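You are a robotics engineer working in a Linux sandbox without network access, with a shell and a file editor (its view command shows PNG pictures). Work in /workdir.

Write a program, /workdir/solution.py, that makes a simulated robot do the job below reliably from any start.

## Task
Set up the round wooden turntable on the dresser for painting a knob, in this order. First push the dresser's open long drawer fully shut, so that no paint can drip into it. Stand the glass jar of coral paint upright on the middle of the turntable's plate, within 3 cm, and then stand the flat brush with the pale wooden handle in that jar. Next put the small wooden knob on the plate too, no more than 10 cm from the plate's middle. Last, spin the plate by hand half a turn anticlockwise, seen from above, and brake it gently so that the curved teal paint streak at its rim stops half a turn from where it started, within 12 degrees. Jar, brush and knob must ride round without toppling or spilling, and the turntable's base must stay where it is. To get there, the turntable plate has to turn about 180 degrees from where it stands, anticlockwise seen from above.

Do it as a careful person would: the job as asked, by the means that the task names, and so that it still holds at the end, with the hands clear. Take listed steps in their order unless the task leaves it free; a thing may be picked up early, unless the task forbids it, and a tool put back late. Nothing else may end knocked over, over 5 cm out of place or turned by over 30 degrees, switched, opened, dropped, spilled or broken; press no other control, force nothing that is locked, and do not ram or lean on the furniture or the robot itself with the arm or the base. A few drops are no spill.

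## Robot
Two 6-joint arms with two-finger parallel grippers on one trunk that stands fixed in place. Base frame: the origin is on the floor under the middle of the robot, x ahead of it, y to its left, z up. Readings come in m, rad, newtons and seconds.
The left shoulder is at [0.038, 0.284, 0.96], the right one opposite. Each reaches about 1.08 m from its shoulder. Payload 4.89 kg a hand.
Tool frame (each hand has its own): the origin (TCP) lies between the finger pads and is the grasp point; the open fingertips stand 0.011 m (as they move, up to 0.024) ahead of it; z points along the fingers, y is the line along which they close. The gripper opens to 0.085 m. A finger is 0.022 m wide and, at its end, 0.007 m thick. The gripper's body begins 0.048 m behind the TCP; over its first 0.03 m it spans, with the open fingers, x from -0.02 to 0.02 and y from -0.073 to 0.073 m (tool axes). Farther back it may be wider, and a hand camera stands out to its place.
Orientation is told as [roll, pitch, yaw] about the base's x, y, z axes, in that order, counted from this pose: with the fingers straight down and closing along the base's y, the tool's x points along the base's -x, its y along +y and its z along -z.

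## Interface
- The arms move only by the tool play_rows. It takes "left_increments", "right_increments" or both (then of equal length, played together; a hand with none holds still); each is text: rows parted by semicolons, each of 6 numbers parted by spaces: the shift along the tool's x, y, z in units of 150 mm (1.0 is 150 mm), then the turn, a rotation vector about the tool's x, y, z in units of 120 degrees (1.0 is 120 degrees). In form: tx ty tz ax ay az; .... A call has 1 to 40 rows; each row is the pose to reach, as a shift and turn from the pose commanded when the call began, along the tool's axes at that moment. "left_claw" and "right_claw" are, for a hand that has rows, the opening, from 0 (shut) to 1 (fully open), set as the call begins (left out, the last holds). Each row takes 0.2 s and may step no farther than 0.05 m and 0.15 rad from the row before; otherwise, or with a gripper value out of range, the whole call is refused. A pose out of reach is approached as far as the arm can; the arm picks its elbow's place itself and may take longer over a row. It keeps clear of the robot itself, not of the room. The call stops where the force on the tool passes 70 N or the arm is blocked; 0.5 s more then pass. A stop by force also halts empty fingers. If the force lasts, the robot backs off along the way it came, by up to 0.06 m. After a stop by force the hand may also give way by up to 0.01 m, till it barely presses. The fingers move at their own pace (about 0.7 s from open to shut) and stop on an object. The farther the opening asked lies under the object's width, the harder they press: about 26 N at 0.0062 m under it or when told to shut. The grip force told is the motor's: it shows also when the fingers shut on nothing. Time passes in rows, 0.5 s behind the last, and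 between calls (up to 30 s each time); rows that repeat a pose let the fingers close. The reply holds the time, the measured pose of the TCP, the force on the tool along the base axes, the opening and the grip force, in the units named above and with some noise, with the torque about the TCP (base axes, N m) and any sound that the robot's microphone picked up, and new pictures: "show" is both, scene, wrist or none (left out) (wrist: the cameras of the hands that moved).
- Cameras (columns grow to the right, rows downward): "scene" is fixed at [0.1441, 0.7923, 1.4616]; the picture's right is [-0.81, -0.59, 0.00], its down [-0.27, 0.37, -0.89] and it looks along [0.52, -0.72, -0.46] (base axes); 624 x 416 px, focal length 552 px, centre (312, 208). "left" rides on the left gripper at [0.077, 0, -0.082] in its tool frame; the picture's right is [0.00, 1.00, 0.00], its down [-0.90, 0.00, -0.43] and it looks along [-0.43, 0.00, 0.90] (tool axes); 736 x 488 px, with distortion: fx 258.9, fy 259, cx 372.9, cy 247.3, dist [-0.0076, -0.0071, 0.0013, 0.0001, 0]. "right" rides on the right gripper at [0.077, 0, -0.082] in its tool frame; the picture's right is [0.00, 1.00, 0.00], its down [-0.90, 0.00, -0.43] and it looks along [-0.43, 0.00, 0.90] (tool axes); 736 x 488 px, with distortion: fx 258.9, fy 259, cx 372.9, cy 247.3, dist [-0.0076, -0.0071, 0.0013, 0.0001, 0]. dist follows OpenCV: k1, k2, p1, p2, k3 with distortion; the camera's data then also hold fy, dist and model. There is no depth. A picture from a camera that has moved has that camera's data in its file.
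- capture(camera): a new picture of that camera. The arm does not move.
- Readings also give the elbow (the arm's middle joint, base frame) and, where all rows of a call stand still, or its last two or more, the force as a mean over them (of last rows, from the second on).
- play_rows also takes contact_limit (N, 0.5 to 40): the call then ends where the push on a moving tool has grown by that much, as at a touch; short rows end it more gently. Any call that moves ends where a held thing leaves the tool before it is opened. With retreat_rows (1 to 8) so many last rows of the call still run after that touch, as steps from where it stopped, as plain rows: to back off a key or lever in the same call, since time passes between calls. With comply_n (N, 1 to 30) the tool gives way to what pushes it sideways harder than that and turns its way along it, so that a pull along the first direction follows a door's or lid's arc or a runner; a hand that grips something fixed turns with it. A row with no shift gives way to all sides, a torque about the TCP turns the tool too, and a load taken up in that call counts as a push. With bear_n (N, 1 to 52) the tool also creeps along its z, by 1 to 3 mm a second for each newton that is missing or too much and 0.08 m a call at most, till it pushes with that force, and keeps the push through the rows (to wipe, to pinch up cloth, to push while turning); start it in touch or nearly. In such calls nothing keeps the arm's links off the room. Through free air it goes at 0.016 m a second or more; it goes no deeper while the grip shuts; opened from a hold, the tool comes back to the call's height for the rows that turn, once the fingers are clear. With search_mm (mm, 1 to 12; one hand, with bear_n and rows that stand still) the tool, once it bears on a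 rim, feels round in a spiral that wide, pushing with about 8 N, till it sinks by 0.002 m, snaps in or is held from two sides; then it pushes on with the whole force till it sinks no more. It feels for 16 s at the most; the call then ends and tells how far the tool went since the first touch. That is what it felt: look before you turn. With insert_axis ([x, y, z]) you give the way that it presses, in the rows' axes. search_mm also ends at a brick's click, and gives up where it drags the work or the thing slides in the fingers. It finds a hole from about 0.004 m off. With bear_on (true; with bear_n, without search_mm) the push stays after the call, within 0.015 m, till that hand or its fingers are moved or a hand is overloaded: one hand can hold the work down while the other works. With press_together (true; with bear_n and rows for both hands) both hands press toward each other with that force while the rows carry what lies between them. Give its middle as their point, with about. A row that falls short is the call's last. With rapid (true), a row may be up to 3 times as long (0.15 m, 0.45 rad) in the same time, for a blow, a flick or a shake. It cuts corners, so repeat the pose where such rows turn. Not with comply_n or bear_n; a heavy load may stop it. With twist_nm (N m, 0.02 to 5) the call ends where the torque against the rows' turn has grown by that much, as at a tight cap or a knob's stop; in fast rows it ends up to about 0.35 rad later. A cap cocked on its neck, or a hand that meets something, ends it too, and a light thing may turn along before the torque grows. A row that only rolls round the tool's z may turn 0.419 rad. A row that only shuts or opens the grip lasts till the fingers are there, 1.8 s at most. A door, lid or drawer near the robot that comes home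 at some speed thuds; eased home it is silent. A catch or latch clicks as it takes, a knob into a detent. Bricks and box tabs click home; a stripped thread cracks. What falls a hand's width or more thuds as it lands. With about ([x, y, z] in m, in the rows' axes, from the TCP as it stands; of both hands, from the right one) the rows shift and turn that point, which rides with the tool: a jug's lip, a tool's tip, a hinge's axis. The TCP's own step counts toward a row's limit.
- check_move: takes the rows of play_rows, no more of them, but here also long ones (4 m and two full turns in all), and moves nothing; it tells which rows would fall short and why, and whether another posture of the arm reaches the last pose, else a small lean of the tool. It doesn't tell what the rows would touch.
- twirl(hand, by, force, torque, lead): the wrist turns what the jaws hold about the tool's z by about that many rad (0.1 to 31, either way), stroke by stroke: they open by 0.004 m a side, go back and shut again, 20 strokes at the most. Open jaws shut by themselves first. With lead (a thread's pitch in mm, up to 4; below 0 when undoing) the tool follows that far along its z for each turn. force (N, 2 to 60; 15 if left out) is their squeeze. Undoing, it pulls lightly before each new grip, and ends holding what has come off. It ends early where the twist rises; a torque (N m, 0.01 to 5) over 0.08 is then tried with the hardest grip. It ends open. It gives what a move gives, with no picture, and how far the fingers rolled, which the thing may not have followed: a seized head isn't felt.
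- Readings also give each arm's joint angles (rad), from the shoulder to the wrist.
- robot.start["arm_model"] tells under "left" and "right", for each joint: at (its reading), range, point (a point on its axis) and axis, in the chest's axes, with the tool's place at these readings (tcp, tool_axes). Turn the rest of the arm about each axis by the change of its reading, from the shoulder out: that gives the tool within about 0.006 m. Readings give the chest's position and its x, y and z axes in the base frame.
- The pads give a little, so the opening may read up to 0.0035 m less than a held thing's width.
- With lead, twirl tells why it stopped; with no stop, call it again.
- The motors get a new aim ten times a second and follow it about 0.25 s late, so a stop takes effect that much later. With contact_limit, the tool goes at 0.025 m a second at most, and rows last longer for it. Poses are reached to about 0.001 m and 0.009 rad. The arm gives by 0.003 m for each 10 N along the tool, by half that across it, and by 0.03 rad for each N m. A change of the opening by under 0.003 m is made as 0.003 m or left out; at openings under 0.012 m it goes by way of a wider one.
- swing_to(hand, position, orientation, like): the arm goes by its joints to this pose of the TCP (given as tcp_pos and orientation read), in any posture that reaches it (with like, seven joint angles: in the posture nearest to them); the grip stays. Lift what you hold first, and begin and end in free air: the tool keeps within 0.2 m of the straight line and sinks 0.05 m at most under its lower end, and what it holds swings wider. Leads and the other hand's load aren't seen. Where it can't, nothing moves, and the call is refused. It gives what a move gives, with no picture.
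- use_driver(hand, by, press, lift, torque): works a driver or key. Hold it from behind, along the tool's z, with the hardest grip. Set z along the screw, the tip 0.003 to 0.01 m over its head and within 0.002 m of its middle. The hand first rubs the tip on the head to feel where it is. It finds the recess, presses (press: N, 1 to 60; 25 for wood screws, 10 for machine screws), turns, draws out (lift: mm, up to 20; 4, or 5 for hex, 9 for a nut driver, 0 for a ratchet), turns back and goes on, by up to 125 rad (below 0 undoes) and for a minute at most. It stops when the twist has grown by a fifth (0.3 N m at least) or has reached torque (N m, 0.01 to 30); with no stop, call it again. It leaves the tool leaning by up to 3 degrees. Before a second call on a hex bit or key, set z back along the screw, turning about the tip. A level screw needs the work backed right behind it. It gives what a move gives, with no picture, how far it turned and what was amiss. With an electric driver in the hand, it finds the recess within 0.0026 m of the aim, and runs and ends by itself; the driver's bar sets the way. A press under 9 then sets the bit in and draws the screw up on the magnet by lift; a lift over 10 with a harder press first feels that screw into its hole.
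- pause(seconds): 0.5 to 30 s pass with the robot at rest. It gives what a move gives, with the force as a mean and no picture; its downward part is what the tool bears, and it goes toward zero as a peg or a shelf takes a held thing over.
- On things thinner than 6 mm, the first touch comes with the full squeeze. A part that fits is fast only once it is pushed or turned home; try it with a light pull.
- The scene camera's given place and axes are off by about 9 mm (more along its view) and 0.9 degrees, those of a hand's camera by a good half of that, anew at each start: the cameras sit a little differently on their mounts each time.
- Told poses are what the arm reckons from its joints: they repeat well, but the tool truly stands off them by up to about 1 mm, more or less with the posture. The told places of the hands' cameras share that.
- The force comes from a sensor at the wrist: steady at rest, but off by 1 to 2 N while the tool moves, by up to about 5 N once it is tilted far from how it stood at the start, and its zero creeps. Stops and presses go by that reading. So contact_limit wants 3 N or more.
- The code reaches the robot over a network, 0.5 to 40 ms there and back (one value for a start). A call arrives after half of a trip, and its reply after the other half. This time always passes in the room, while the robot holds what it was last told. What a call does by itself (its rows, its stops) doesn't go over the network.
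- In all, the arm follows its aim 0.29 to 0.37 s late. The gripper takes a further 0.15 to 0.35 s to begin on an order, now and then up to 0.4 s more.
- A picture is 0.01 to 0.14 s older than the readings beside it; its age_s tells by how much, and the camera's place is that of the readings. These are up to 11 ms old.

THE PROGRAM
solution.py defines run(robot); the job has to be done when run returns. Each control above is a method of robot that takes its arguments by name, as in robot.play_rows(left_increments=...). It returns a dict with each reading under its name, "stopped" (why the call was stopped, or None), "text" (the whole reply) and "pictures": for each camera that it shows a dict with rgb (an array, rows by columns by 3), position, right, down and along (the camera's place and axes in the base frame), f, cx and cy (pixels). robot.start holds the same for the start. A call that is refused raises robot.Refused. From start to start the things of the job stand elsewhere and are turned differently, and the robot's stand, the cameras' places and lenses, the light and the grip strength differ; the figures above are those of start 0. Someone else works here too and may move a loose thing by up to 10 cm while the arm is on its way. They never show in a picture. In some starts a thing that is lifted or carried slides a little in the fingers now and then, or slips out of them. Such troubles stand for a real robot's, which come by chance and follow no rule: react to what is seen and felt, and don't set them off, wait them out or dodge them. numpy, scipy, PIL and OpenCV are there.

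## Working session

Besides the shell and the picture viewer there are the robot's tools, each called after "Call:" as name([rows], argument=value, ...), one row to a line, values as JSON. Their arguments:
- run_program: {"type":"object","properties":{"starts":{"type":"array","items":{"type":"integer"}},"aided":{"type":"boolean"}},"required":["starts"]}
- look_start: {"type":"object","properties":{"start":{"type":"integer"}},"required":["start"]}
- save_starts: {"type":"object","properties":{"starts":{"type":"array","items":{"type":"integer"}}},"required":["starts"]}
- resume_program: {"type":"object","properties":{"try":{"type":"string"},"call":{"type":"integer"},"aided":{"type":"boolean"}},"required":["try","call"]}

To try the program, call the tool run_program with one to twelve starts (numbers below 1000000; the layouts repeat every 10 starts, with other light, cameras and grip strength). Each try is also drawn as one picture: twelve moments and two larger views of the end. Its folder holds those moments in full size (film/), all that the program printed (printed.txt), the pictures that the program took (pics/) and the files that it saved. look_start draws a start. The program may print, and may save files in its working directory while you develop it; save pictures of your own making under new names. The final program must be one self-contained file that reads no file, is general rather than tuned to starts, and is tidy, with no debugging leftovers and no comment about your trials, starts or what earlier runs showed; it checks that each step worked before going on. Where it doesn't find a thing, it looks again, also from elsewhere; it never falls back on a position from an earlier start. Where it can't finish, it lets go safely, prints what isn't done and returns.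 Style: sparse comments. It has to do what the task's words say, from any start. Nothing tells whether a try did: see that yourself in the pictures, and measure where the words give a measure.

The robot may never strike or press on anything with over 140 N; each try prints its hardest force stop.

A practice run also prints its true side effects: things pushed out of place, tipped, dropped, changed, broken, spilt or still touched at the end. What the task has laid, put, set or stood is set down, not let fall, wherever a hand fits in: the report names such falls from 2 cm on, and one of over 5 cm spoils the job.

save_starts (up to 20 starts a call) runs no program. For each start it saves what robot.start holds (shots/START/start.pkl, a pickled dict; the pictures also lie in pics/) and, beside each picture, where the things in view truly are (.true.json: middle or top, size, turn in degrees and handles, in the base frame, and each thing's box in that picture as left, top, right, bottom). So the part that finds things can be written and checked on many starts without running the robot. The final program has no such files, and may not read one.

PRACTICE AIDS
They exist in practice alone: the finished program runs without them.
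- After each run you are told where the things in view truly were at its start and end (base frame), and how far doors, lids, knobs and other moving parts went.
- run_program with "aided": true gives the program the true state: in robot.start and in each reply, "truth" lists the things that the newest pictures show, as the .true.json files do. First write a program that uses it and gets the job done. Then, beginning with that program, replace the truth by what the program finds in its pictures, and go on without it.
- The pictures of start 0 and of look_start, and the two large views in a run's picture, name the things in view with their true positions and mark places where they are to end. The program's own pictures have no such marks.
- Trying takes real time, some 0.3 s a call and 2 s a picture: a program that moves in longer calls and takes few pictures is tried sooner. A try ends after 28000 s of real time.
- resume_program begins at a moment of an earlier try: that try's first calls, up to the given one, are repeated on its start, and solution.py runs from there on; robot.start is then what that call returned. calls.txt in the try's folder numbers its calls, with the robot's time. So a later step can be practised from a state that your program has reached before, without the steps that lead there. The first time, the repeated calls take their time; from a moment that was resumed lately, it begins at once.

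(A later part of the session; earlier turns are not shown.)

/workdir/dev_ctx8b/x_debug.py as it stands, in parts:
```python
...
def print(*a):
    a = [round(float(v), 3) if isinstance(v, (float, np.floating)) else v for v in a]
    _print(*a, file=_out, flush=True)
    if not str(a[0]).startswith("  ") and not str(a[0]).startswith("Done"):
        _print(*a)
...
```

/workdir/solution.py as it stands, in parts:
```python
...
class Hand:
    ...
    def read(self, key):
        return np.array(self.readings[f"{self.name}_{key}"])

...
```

View /workdir/runs/037_start436/film.png

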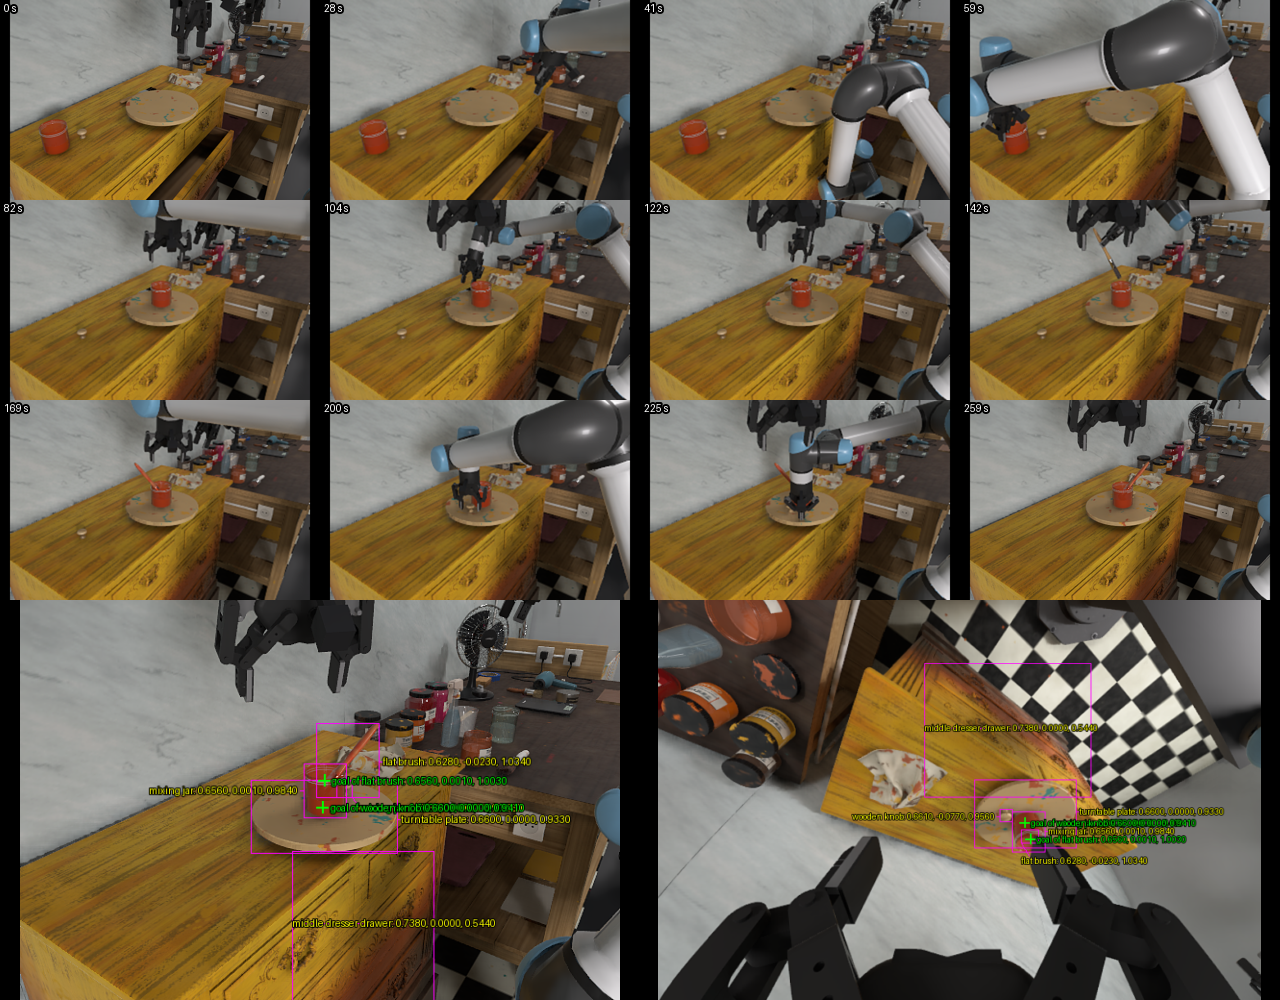

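Call:
run_program(starts=[81720,192831,203942,314053,425164,536275,647386,758497,869508,970619])

```text
start 81720: the program ran to its end; ended at 237 s after 126 calls; force stops 0; side effects: none; picture: runs/038_start81720/film.png
truly, at the start (base frame, m): middle dresser drawer middle [0.688, 0.0, 0.544], slid to 0.1 (shut 0.0, open 0.3); mixing jar middle [1.026, 0.295, 0.948], turned 147.0 degrees; turntable top [0.71, 0.0, 0.941], turned -90.0 degrees; flat brush middle [0.97, -0.151, 0.913], turned -37.0 degrees; wooden knob middle [0.769, 0.457, 0.92], turned -159.0 degrees; turntable plate middle [0.71, 0.0, 0.933], turned to -0.0 degrees (shut 0.0, open 360.0); cotton rag middle [0.816, -0.361, 0.916], its own corners [[0.834, -0.351, 0.907], [0.922, -0.413, 0.906], [0.782, -0.476, 0.933], [0.71, -0.272, 0.908]], 52% lying open
truly, at the end (base frame, m): middle dresser drawer middle [0.788, 0.0, 0.544], slid to -0.0 (shut 0.0, open 0.3); mixing jar middle [0.708, -0.001, 0.984], turned -60.0 degrees; turntable top [0.71, 0.0, 0.941], turned 89.0 degrees; flat brush middle [0.673, -0.014, 1.034], turned 20.0 degrees; wooden knob middle [0.684, -0.074, 0.956], turned -91.0 degrees; turntable plate middle [0.71, 0.0, 0.933], turned to 178.7 degrees (shut 0.0, open 360.0)
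truly, parts that move: middle dresser drawer slides from 0 (shut) to 300 (open) mm: 100 at the start, -0 to 100 on the way, -0 at the end; turntable plate turns from 0 (shut) to 360 (open) degrees: -0 at the start, -0 to 179.1 on the way, 178.7 at the end; right top drawer pull turns from 0 (shut) to 100 (open) degrees: 0 at the start, 0 to 0 on the way, 0 at the end; left top drawer pull turns from 0 (shut) to 100 (open) degrees: 0 at the start, 0 to 0 on the way, 0 at the end; right top dresser drawer slides from 0 (shut) to 300 (open) mm: 0 at the start, 0 to 0 on the way, 0 at the end; left top dresser drawer slides from 0 (shut) to 300 (open) mm: 0 at the start, 0 to 0 on the way, 0 at the end; right middle drawer pull turns from 0 (shut) to 100 (open) degrees: 0 at the start, 0 to 0 on the way, 0 at the end; left middle drawer pull turns from 0 (shut) to 100 (open) degrees: 0 at the start, 0 to 0 on the way, 0 at the end
Done: look over the dresser
Done: shut the drawer
Done: stand the jar on the plate
Done: stand the brush in the jar
Done: put the knob on the plate
Done: spin the plate half a turn
Done: see that jar, brush and knob still stand

start 192831: the program ran to its end; ended at 313 s after 136 calls; force stops 0; side effects: none; picture: runs/038_start192831/film.png
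truly, at the start (base frame, m): middle dresser drawer middle [0.688, -0.05, 0.544], slid to 0.1 (shut 0.0, open 0.3); mixing jar middle [0.947, 0.307, 0.948], turned 175.0 degrees; turntable top [0.71, -0.05, 0.941], turned -90.0 degrees; flat brush middle [0.902, -0.049, 0.913], turned -71.0 degrees; wooden knob middle [0.887, 0.108, 0.92], turned -32.0 degrees; turntable plate middle [0.71, -0.05, 0.933], turned to -0.0 degrees (shut 0.0, open 360.0)
truly, at the end (base frame, m): middle dresser drawer middle [0.788, -0.05, 0.544], slid to -0.0 (shut 0.0, open 0.3); mixing jar middle [0.709, -0.048, 0.984], turned -33.0 degrees; turntable top [0.71, -0.05, 0.941], turned 91.0 degrees; flat brush middle [0.676, -0.032, 1.034], turned -27.0 degrees; wooden knob middle [0.685, -0.125, 0.956], turned 60.0 degrees; turntable plate middle [0.71, -0.05, 0.933], turned to 180.8 degrees (shut 0.0, open 360.0)
truly, parts that move: middle dresser drawer slides from 0 (shut) to 300 (open) mm: 100 at the start, -0 to 100 on the way, -0 at the end; turntable plate turns from 0 (shut) to 360 (open) degrees: -0 at the start, -0.1 to 180.8 on the way, 180.8 at the end; left top drawer pull turns from 0 (shut) to 100 (open) degrees: 0 at the start, 0 to 0 on the way, 0 at the end; right top drawer pull turns from 0 (shut) to 100 (open) degrees: 0 at the start, 0 to 0 on the way, 0 at the end; left top dresser drawer slides from 0 (shut) to 300 (open) mm: 0 at the start, 0 to 0 on the way, 0 at the end; right top dresser drawer slides from 0 (shut) to 300 (open) mm: 0 at the start, 0 to 0 on the way, 0 at the end; right middle drawer pull turns from 0 (shut) to 100 (open) degrees: 0 at the start, 0 to 0 on the way, 0 at the end; left middle drawer pull turns from 0 (shut) to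 100 (open) degrees: 0 at the start, 0 to 0 on the way, 0 at the end
Done: look over the dresser
Done: shut the drawer
Done: stand the jar on the plate
Done: stand the brush in the jar
Done: put the knob on the plate
Done: spin the plate half a turn
Done: see that jar, brush and knob still stand

start 203942: the program ran to its end; ended at 237 s after 125 calls; force stops 0; side effects: none; picture: runs/038_start203942/film.png
truly, at the start (base frame, m): middle dresser drawer middle [0.738, 0.0, 0.544], slid to 0.1 (shut 0.0, open 0.3); mixing jar middle [0.871, 0.457, 0.948], turned -95.0 degrees; turntable top [0.76, 0.0, 0.941], turned -90.0 degrees; flat brush middle [0.87, -0.179, 0.913], turned -16.0 degrees; wooden knob middle [0.684, 0.327, 0.92], turned -23.0 degrees; turntable plate middle [0.76, 0.0, 0.933], turned to -0.0 degrees (shut 0.0, open 360.0)
truly, at the end (base frame, m): middle dresser drawer middle [0.838, 0.0, 0.544], slid to -0.0 (shut 0.0, open 0.3); mixing jar middle [0.755, 0.0, 0.984], turned 53.0 degrees; turntable top [0.76, 0.0, 0.941], turned 90.0 degrees; flat brush middle [0.726, -0.022, 1.034], turned 36.0 degrees; wooden knob middle [0.759, -0.079, 0.956], turned 89.0 degrees; turntable plate middle [0.76, 0.0, 0.933], turned to 180.0 degrees (shut 0.0, open 360.0)
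truly, parts that move: middle dresser drawer slides from 0 (shut) to 300 (open) mm: 100 at the start, -0 to 100 on the way, -0 at the end; turntable plate turns from 0 (shut) to 360 (open) degrees: -0 at the start, -0 to 180.2 on the way, 180 at the end; right top drawer pull turns from 0 (shut) to 100 (open) degrees: 0 at the start, 0 to 0 on the way, 0 at the end; left top drawer pull turns from 0 (shut) to 100 (open) degrees: 0 at the start, 0 to 0 on the way, 0 at the end; right top dresser drawer slides from 0 (shut) to 300 (open) mm: 0 at the start, 0 to 0 on the way, 0 at the end; left top dresser drawer slides from 0 (shut) to 300 (open) mm: 0 at the start, 0 to 0 on the way, 0 at the end; right middle drawer pull turns from 0 (shut) to 100 (open) degrees: 0 at the start, 0 to 0 on the way, 0 at the end; left middle drawer pull turns from 0 (shut) to 100 (open) degrees: 0 at the start, 0 to 0 on the way, 0 at the end
Done: look over the dresser
Done: shut the drawer
Done: stand the jar on the plate
Done: stand the brush in the jar
Done: put the knob on the plate
Done: spin the plate half a turn
Done: see that jar, brush and knob still stand

start 314053: the program ran to its end; ended at 231 s after 126 calls; force stops 0; side effects: none; picture: runs/038_start314053/film.png
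truly, at the start (base frame, m): middle dresser drawer middle [0.738, 0.0, 0.544], slid to 0.1 (shut 0.0, open 0.3); mixing jar middle [0.833, 0.479, 0.948], turned 74.0 degrees; turntable top [0.76, 0.0, 0.941], turned -90.0 degrees; flat brush middle [0.812, -0.23, 0.913], turned 0.0 degrees; wooden knob middle [0.755, 0.226, 0.92], turned 65.0 degrees; turntable plate middle [0.76, 0.0, 0.933], turned to -0.0 degrees (shut 0.0, open 360.0)
truly, at the end (base frame, m): middle dresser drawer middle [0.838, 0.0, 0.544], slid to -0.0 (shut 0.0, open 0.3); mixing jar middle [0.757, 0.001, 0.984], turned -139.0 degrees; turntable top [0.76, 0.0, 0.941], turned 90.0 degrees; flat brush middle [0.727, -0.02, 1.034], turned 36.0 degrees; wooden knob middle [0.76, -0.079, 0.956], turned -175.0 degrees; turntable plate middle [0.76, 0.0, 0.933], turned to 180.1 degrees (shut 0.0, open 360.0)
truly, parts that move: middle dresser drawer slides from 0 (shut) to 300 (open) mm: 100 at the start, 0 to 100 on the way, -0 at the end; turntable plate turns from 0 (shut) to 360 (open) degrees: -0 at the start, -0 to 180.4 on the way, 180.1 at the end; left top drawer pull turns from 0 (shut) to 100 (open) degrees: 0 at the start, 0 to 0 on the way, 0 at the end; right top drawer pull turns from 0 (shut) to 100 (open) degrees: 0 at the start, 0 to 0 on the way, 0 at the end; left top dresser drawer slides from 0 (shut) to 300 (open) mm: 0 at the start, 0 to 0 on the way, 0 at the end; right top dresser drawer slides from 0 (shut) to 300 (open) mm: 0 at the start, 0 to 0 on the way, 0 at the end; left middle drawer pull turns from 0 (shut) to 100 (open) degrees: 0 at the start, 0 to 0.1 on the way, 0.1 at the end; right middle drawer pull turns from 0 (shut) to 100 (open) degrees: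 0 at the start, 0 to 0.1 on the way, 0.1 at the end
Done: look over the dresser
Done: shut the drawer
Done: stand the jar on the plate
Done: stand the brush in the jar
Done: put the knob on the plate
Done: spin the plate half a turn
Done: see that jar, brush and knob still stand

start 425164: the program ran to its end; ended at 237 s after 123 calls; force stops 0; side effects: none; picture: runs/038_start425164/film.png
truly, at the start (base frame, m): middle dresser drawer middle [0.688, 0.05, 0.544], slid to 0.1 (shut 0.0, open 0.3); mixing jar middle [0.674, 0.35, 0.948], turned 131.0 degrees; turntable top [0.71, 0.05, 0.941], turned -90.0 degrees; flat brush middle [0.713, -0.146, 0.913], turned 0.0 degrees; wooden knob middle [0.745, 0.509, 0.92], turned -63.0 degrees; turntable plate middle [0.71, 0.05, 0.933], turned to -0.0 degrees (shut 0.0, open 360.0)
truly, at the end (base frame, m): middle dresser drawer middle [0.788, 0.05, 0.544], slid to -0.0 (shut 0.0, open 0.3); mixing jar middle [0.708, 0.049, 0.984], turned -71.0 degrees; turntable top [0.71, 0.05, 0.941], turned 91.0 degrees; flat brush middle [0.678, 0.069, 1.034], turned -35.0 degrees; wooden knob middle [0.686, -0.026, 0.956], turned 7.0 degrees; turntable plate middle [0.71, 0.05, 0.933], turned to 180.8 degrees (shut 0.0, open 360.0)
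truly, parts that move: middle dresser drawer slides from 0 (shut) to 300 (open) mm: 100 at the start, -0 to 100 on the way, -0 at the end; turntable plate turns from 0 (shut) to 360 (open) degrees: -0 at the start, -0.2 to 180.9 on the way, 180.8 at the end; right top drawer pull turns from 0 (shut) to 100 (open) degrees: 0 at the start, 0 to 0 on the way, 0 at the end; left top drawer pull turns from 0 (shut) to 100 (open) degrees: 0 at the start, 0 to 0 on the way, 0 at the end; right top dresser drawer slides from 0 (shut) to 300 (open) mm: 0 at the start, 0 to 0 on the way, 0 at the end; left top dresser drawer slides from 0 (shut) to 300 (open) mm: 0 at the start, 0 to 0 on the way, 0 at the end; right middle drawer pull turns from 0 (shut) to 100 (open) degrees: 0 at the start, 0 to 0 on the way, 0 at the end
Done: look over the dresser
Done: shut the drawer
Done: stand the jar on the plate
Done: stand the brush in the jar
Done: put the knob on the plate
Done: spin the plate half a turn
Done: see that jar, brush and knob still stand

start 536275: the program ran to its end; ended at 261 s after 139 calls; force stops 0; side effects: none; picture: runs/038_start536275/film.png
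truly, at the start (base frame, m): middle dresser drawer middle [0.738, 0.0, 0.544], slid to 0.1 (shut 0.0, open 0.3); mixing jar middle [1.046, 0.356, 0.948], turned 51.0 degrees; turntable top [0.76, 0.0, 0.941], turned -90.0 degrees; flat brush middle [0.998, -0.147, 0.913], turned 163.0 degrees; wooden knob middle [0.764, 0.272, 0.92], turned 82.0 degrees; turntable plate middle [0.76, 0.0, 0.933], turned to -0.0 degrees (shut 0.0, open 360.0)
truly, at the end (base frame, m): middle dresser drawer middle [0.838, 0.0, 0.544], slid to -0.0 (shut 0.0, open 0.3); mixing jar middle [0.762, -0.002, 0.984], turned -165.0 degrees; turntable top [0.76, 0.0, 0.941], turned 90.0 degrees; flat brush middle [0.73, 0.015, 1.035], turned -27.0 degrees; wooden knob middle [0.735, -0.076, 0.956], turned 168.0 degrees; turntable plate middle [0.76, 0.0, 0.933], turned to 180.2 degrees (shut 0.0, open 360.0)
truly, parts that move: middle dresser drawer slides from 0 (shut) to 300 (open) mm: 100 at the start, -0 to 100 on the way, -0 at the end; turntable plate turns from 0 (shut) to 360 (open) degrees: -0 at the start, -0 to 180.2 on the way, 180.2 at the end; left top drawer pull turns from 0 (shut) to 100 (open) degrees: 0 at the start, 0 to 0 on the way, 0 at the end; right top drawer pull turns from 0 (shut) to 100 (open) degrees: 0 at the start, 0 to 0 on the way, 0 at the end; left top dresser drawer slides from 0 (shut) to 300 (open) mm: 0 at the start, 0 to 0 on the way, 0 at the end; right top dresser drawer slides from 0 (shut) to 300 (open) mm: 0 at the start, 0 to 0 on the way, 0 at the end; left middle drawer pull turns from 0 (shut) to 100 (open) degrees: 0 at the start, 0 to 0.1 on the way, 0 at the end; right middle drawer pull turns from 0 (shut) to 100 (open) degrees: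 0 at the start, 0 to 0.1 on the way, 0 at the end
Done: look over the dresser
Done: shut the drawer
Done: stand the jar on the plate
Done: stand the brush in the jar
Done: put the knob on the plate
Done: spin the plate half a turn
Done: see that jar, brush and knob still stand

start 647386: the program ran to its end; ended at 259 s after 140 calls; force stops 0; side effects: none; picture: runs/038_start647386/film.png
truly, at the start (base frame, m): middle dresser drawer middle [0.638, 0.0, 0.544], slid to 0.1 (shut 0.0, open 0.3); mixing jar middle [0.803, 0.405, 0.948], turned 0.0 degrees; turntable top [0.66, 0.0, 0.941], turned -90.0 degrees; flat brush middle [0.836, -0.059, 0.913], turned -99.0 degrees; wooden knob middle [0.783, 0.316, 0.92], turned 74.0 degrees; turntable plate middle [0.66, 0.0, 0.933], turned to -0.0 degrees (shut 0.0, open 360.0)
truly, at the end (base frame, m): middle dresser drawer middle [0.738, 0.0, 0.544], slid to -0.0 (shut 0.0, open 0.3); mixing jar middle [0.659, -0.003, 0.984], turned 147.0 degrees; turntable top [0.66, 0.0, 0.941], turned 91.0 degrees; flat brush middle [0.631, -0.027, 1.034], turned 41.0 degrees; wooden knob middle [0.66, -0.083, 0.956], turned -176.0 degrees; turntable plate middle [0.66, 0.0, 0.933], turned to 180.8 degrees (shut 0.0, open 360.0)
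truly, parts that move: middle dresser drawer slides from 0 (shut) to 300 (open) mm: 100 at the start, -0 to 100 on the way, -0 at the end; turntable plate turns from 0 (shut) to 360 (open) degrees: -0 at the start, -0 to 181.1 on the way, 180.8 at the end; left top drawer pull turns from 0 (shut) to 100 (open) degrees: 0 at the start, 0 to 0 on the way, 0 at the end; right top drawer pull turns from 0 (shut) to 100 (open) degrees: 0 at the start, 0 to 0 on the way, 0 at the end; left top dresser drawer slides from 0 (shut) to 300 (open) mm: 0 at the start, 0 to 0 on the way, 0 at the end; right top dresser drawer slides from 0 (shut) to 300 (open) mm: 0 at the start, 0 to 0 on the way, 0 at the end; right middle drawer pull turns from 0 (shut) to 100 (open) degrees: 0 at the start, 0 to 0 on the way, 0 at the end; left middle drawer pull turns from 0 (shut) to 100 (open) degrees: 0 at the start, 0 to 0 on the way, 0 at the end
Done: look over the dresser
Done: shut the drawer
Done: stand the jar on the plate
Done: stand the brush in the jar
Done: put the knob on the plate
Done: spin the plate half a turn
Done: see that jar, brush and knob still stand

start 758497: the program ran to its end; ended at 250 s after 141 calls; force stops 0; side effects: none; picture: runs/038_start758497/film.png
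truly, at the start (base frame, m): middle dresser drawer middle [0.638, 0.0, 0.544], slid to 0.1 (shut 0.0, open 0.3); mixing jar middle [0.973, 0.345, 0.948], turned 10.0 degrees; turntable top [0.66, 0.0, 0.941], turned -90.0 degrees; flat brush middle [0.825, -0.138, 0.913], turned 94.0 degrees; wooden knob middle [0.895, 0.436, 0.92], turned -37.0 degrees; turntable plate middle [0.66, 0.0, 0.933], turned to -0.0 degrees (shut 0.0, open 360.0)
truly, at the end (base frame, m): middle dresser drawer middle [0.738, 0.0, 0.544], slid to -0.0 (shut 0.0, open 0.3); mixing jar middle [0.659, -0.001, 0.984], turned 162.0 degrees; turntable top [0.66, 0.0, 0.941], turned 90.0 degrees; flat brush middle [0.622, -0.007, 1.034], turned 9.0 degrees; wooden knob middle [0.637, -0.075, 0.956], turned 33.0 degrees; turntable plate middle [0.66, 0.0, 0.933], turned to 180.2 degrees (shut 0.0, open 360.0)
truly, parts that move: middle dresser drawer slides from 0 (shut) to 300 (open) mm: 100 at the start, -0 to 100 on the way, -0 at the end; turntable plate turns from 0 (shut) to 360 (open) degrees: -0 at the start, -0.1 to 180.2 on the way, 180.2 at the end; right top drawer pull turns from 0 (shut) to 100 (open) degrees: 0 at the start, 0 to 0 on the way, 0 at the end; left top drawer pull turns from 0 (shut) to 100 (open) degrees: 0 at the start, 0 to 0 on the way, 0 at the end; left top dresser drawer slides from 0 (shut) to 300 (open) mm: 0 at the start, 0 to 0 on the way, 0 at the end; right top dresser drawer slides from 0 (shut) to 300 (open) mm: 0 at the start, 0 to 0 on the way, 0 at the end; right middle drawer pull turns from 0 (shut) to 100 (open) degrees: 0 at the start, 0 to 0 on the way, 0 at the end; left middle drawer pull turns from 0 (shut) to 100 (open) degrees: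 0 at the start, 0 to 0 on the way, 0 at the end
Done: look over the dresser
Done: shut the drawer
Trying again: the jar slipped out of the fingers.
Done: stand the jar on the plate
Done: stand the brush in the jar
Done: put the knob on the plate
Done: spin the plate half a turn
Done: see that jar, brush and knob still stand

start 869508: the program ran to its end; ended at 254 s after 139 calls; force stops 0; side effects: none; picture: runs/038_start869508/film.png
truly, at the start (base frame, m): middle dresser drawer middle [0.638, 0.0, 0.544], slid to 0.1 (shut 0.0, open 0.3); mixing jar middle [0.705, 0.398, 0.948], turned 122.0 degrees; turntable top [0.66, 0.0, 0.941], turned -90.0 degrees; flat brush middle [0.721, -0.185, 0.913], turned 174.0 degrees; wooden knob middle [0.61, 0.43, 0.92], turned 19.0 degrees; turntable plate middle [0.66, 0.0, 0.933], turned to -0.0 degrees (shut 0.0, open 360.0)
truly, at the end (base frame, m): middle dresser drawer middle [0.738, 0.0, 0.544], slid to -0.0 (shut 0.0, open 0.3); mixing jar middle [0.655, 0.001, 0.984], turned -90.0 degrees; turntable top [0.66, 0.0, 0.941], turned 90.0 degrees; flat brush middle [0.619, -0.006, 1.034], turned 12.0 degrees; wooden knob middle [0.66, -0.08, 0.956], turned 120.0 degrees; turntable plate middle [0.66, 0.0, 0.933], turned to 180.3 degrees (shut 0.0, open 360.0)
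truly, parts that move: middle dresser drawer slides from 0 (shut) to 300 (open) mm: 100 at the start, -0 to 100 on the way, -0 at the end; turntable plate turns from 0 (shut) to 360 (open) degrees: -0 at the start, -0.4 to 180.3 on the way, 180.3 at the end; left top drawer pull turns from 0 (shut) to 100 (open) degrees: 0 at the start, 0 to 0 on the way, 0 at the end; right top drawer pull turns from 0 (shut) to 100 (open) degrees: 0 at the start, 0 to 0 on the way, 0 at the end; left top dresser drawer slides from 0 (shut) to 300 (open) mm: 0 at the start, 0 to 0 on the way, 0 at the end; right top dresser drawer slides from 0 (shut) to 300 (open) mm: 0 at the start, 0 to 0 on the way, 0 at the end; left middle drawer pull turns from 0 (shut) to 100 (open) degrees: 0 at the start, 0 to 0 on the way, 0 at the end; right middle drawer pull turns from 0 (shut) to 100 (open) degrees: 0 at the start, 0 to 0 on the way, 0 at the end
Done: look over the dresser
Done: shut the drawer
Done: stand the jar on the plate
Trying again: the brush slipped out of the fingers.
Done: stand the brush in the jar
Done: put the knob on the plate
Done: spin the plate half a turn
Done: see that jar, brush and knob still stand

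start 970619: the program ran to its end; ended at 240 s after 128 calls; force stops 0; side effects: none; picture: runs/038_start970619/film.png
truly, at the start (base frame, m): middle dresser drawer middle [0.688, 0.0, 0.544], slid to 0.1 (shut 0.0, open 0.3); mixing jar middle [0.805, 0.236, 0.948], turned -132.0 degrees; turntable top [0.71, 0.0, 0.941], turned -90.0 degrees; flat brush middle [0.768, -0.227, 0.913], turned -9.0 degrees; wooden knob middle [0.643, 0.463, 0.92], turned 59.0 degrees; turntable plate middle [0.71, 0.0, 0.933], turned to -0.0 degrees (shut 0.0, open 360.0)
truly, at the end (base frame, m): middle dresser drawer middle [0.788, 0.0, 0.544], slid to -0.0 (shut 0.0, open 0.3); mixing jar middle [0.711, 0.0, 0.984], turned 27.0 degrees; turntable top [0.71, 0.0, 0.941], turned 89.0 degrees; flat brush middle [0.683, 0.022, 1.035], turned -39.0 degrees; wooden knob middle [0.687, -0.075, 0.956], turned 127.0 degrees; turntable plate middle [0.71, 0.0, 0.933], turned to 179.0 degrees (shut 0.0, open 360.0)
truly, parts that move: middle dresser drawer slides from 0 (shut) to 300 (open) mm: 100 at the start, -0 to 100 on the way, -0 at the end; turntable plate turns from 0 (shut) to 360 (open) degrees: -0 at the start, -1.2 to 179 on the way, 179 at the end; right top drawer pull turns from 0 (shut) to 100 (open) degrees: 0 at the start, 0 to 0 on the way, 0 at the end; left top drawer pull turns from 0 (shut) to 100 (open) degrees: 0 at the start, 0 to 0 on the way, 0 at the end; right top dresser drawer slides from 0 (shut) to 300 (open) mm: 0 at the start, 0 to 0 on the way, 0 at the end; left top dresser drawer slides from 0 (shut) to 300 (open) mm: 0 at the start, 0 to 0 on the way, 0 at the end; right middle drawer pull turns from 0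 (shut) to 100 (open) degrees: 0 at the start, 0 to 0.1 on the way, 0 at the end; left middle drawer pull turns from 0 (shut) to 100 (open) degrees: 0 at the start, 0 to 0 on the way, 0 at the end
Done: look over the dresser
Done: shut the drawer
Done: stand the jar on the plate
Done: stand the brush in the jar
Done: put the knob on the plate
Done: spin the plate half a turn
Done: see that jar, brush and knob still stand
```

View /workdir/runs/038_start758497/film.png

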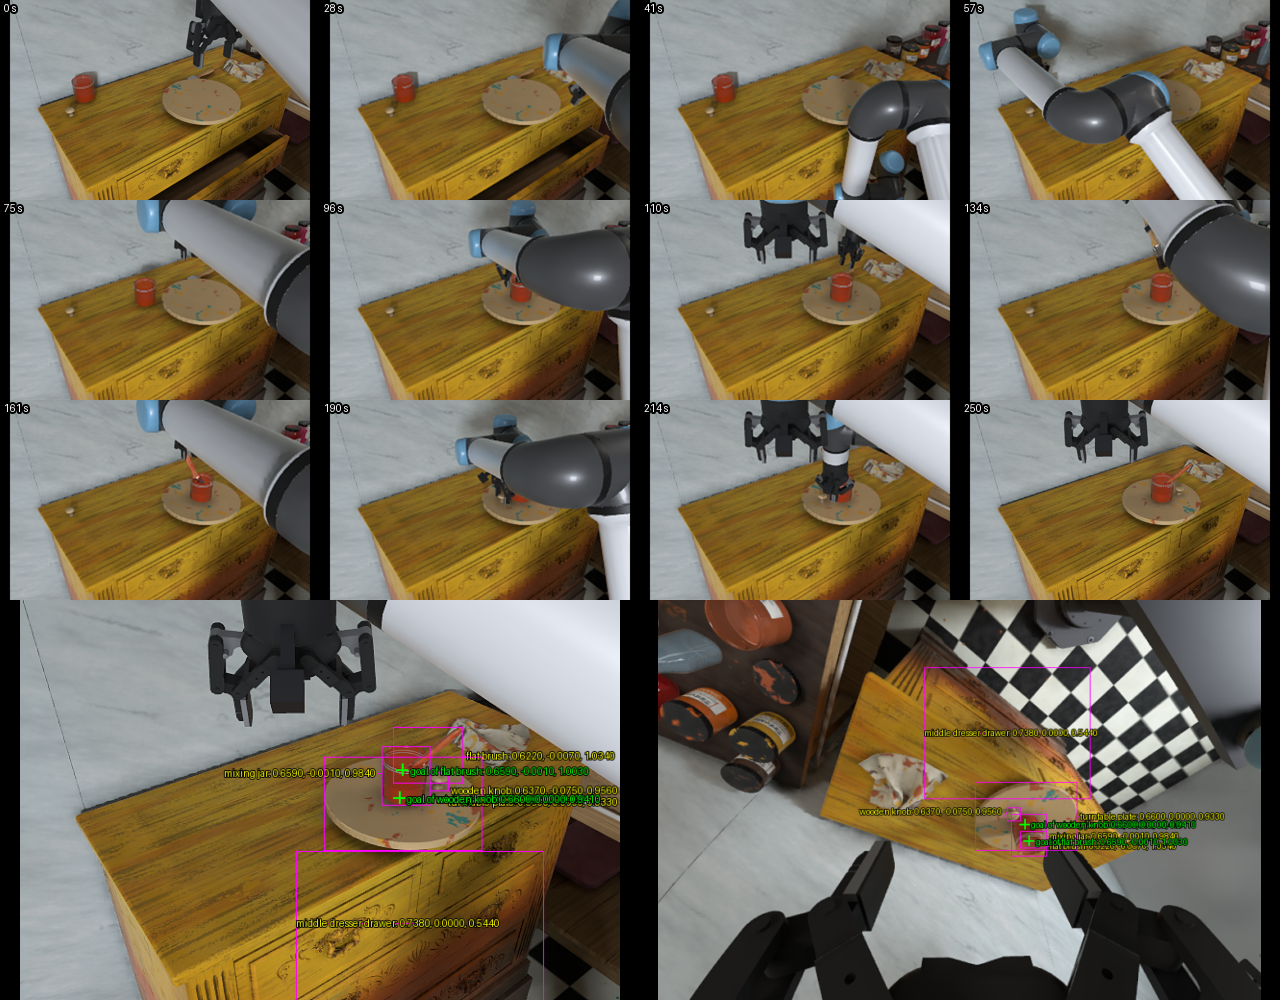

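```bash
cd /workdir; cmp solution.py runs/038_start970619/solution.py && echo "file is the one that ran"; grep -nE "open\(|pickle|truth|DEBUG|np\.load|imread|imwrite|sleep" solution.py; echo ---; grep -n "print(" solution.py; echo ---; grep -nE "^\s*#|  # " solution.py | cut -c1-150; echo ---; python3 - <<'E'
import ast,re
s=open('/workdir/solution.py').read(); t=ast.parse(s)
names=[n.name for n in ast.walk(t) if isinstance(n,(ast.FunctionDef,ast.ClassDef))]+[a.asname or a.name for n in ast.walk(t) if isinstance(n,(ast.Import,ast.ImportFrom)) for a in n.names]
print('unused:',[n for n in names if len(re.findall(r'\b'+re.escape(n)+r'\b',s))<2 and not n.startswith('__')])
E
```

```text
file is the one that ran
---
1738:                    print(f"Trying again: {trouble}.")
1871:            print("Done:", steps.pop(0)[0])
1873:        print(f"Stopped: {trouble}. Not done: {'; '.join(name for name, _ in steps)}.")
---
25:# ---------------------------------------------------------------- geometry
107:# ---------------------------------------------------------------- arm model
174:# ---------------------------------------------------------------- cameras
376:# ---------------------------------------------------------------- finding things
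395:# Convex parts with their colours. Jar and knob have their origin at the foot, the brush in its
396:# middle with x toward the bristles.
407:# The knob stands, stands on its head or lies on its side: yaw and tilt of its axis.
705:    # The ferrule mirrors its surroundings and may hide the handle's neck.
811:# ---------------------------------------------------------------- keeping clear
842:# Bodies as rows of x, y, z and radius.
939:# ---------------------------------------------------------------- hands
1074:# ---------------------------------------------------------------- ways to grip and to set down
1076:# cost: how unwelcome the choice is; width: what the shut fingers should read; rise: the offset from
1077:# which the open fingers come in.
1079:# legs lead from the grip to a pose over the place where the thing is set; away leads off from there.
1081:# Degrees by which the fingers may lean, and by which they may turn from the arm's own heading.
1219:# ---------------------------------------------------------------- the job
1221:# Poses of the left hand for looking over the dresser: place, yaw, tilt and roll. The right one mirrors them.
1380:    # ---- getting about
1411:    # ---- looking
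1484:    # ---- planning how to move a thing
1599:    # ---- moving a thing
1744:    # ---- the drawer
1792:    # ---- the spin
---
unused: []
```

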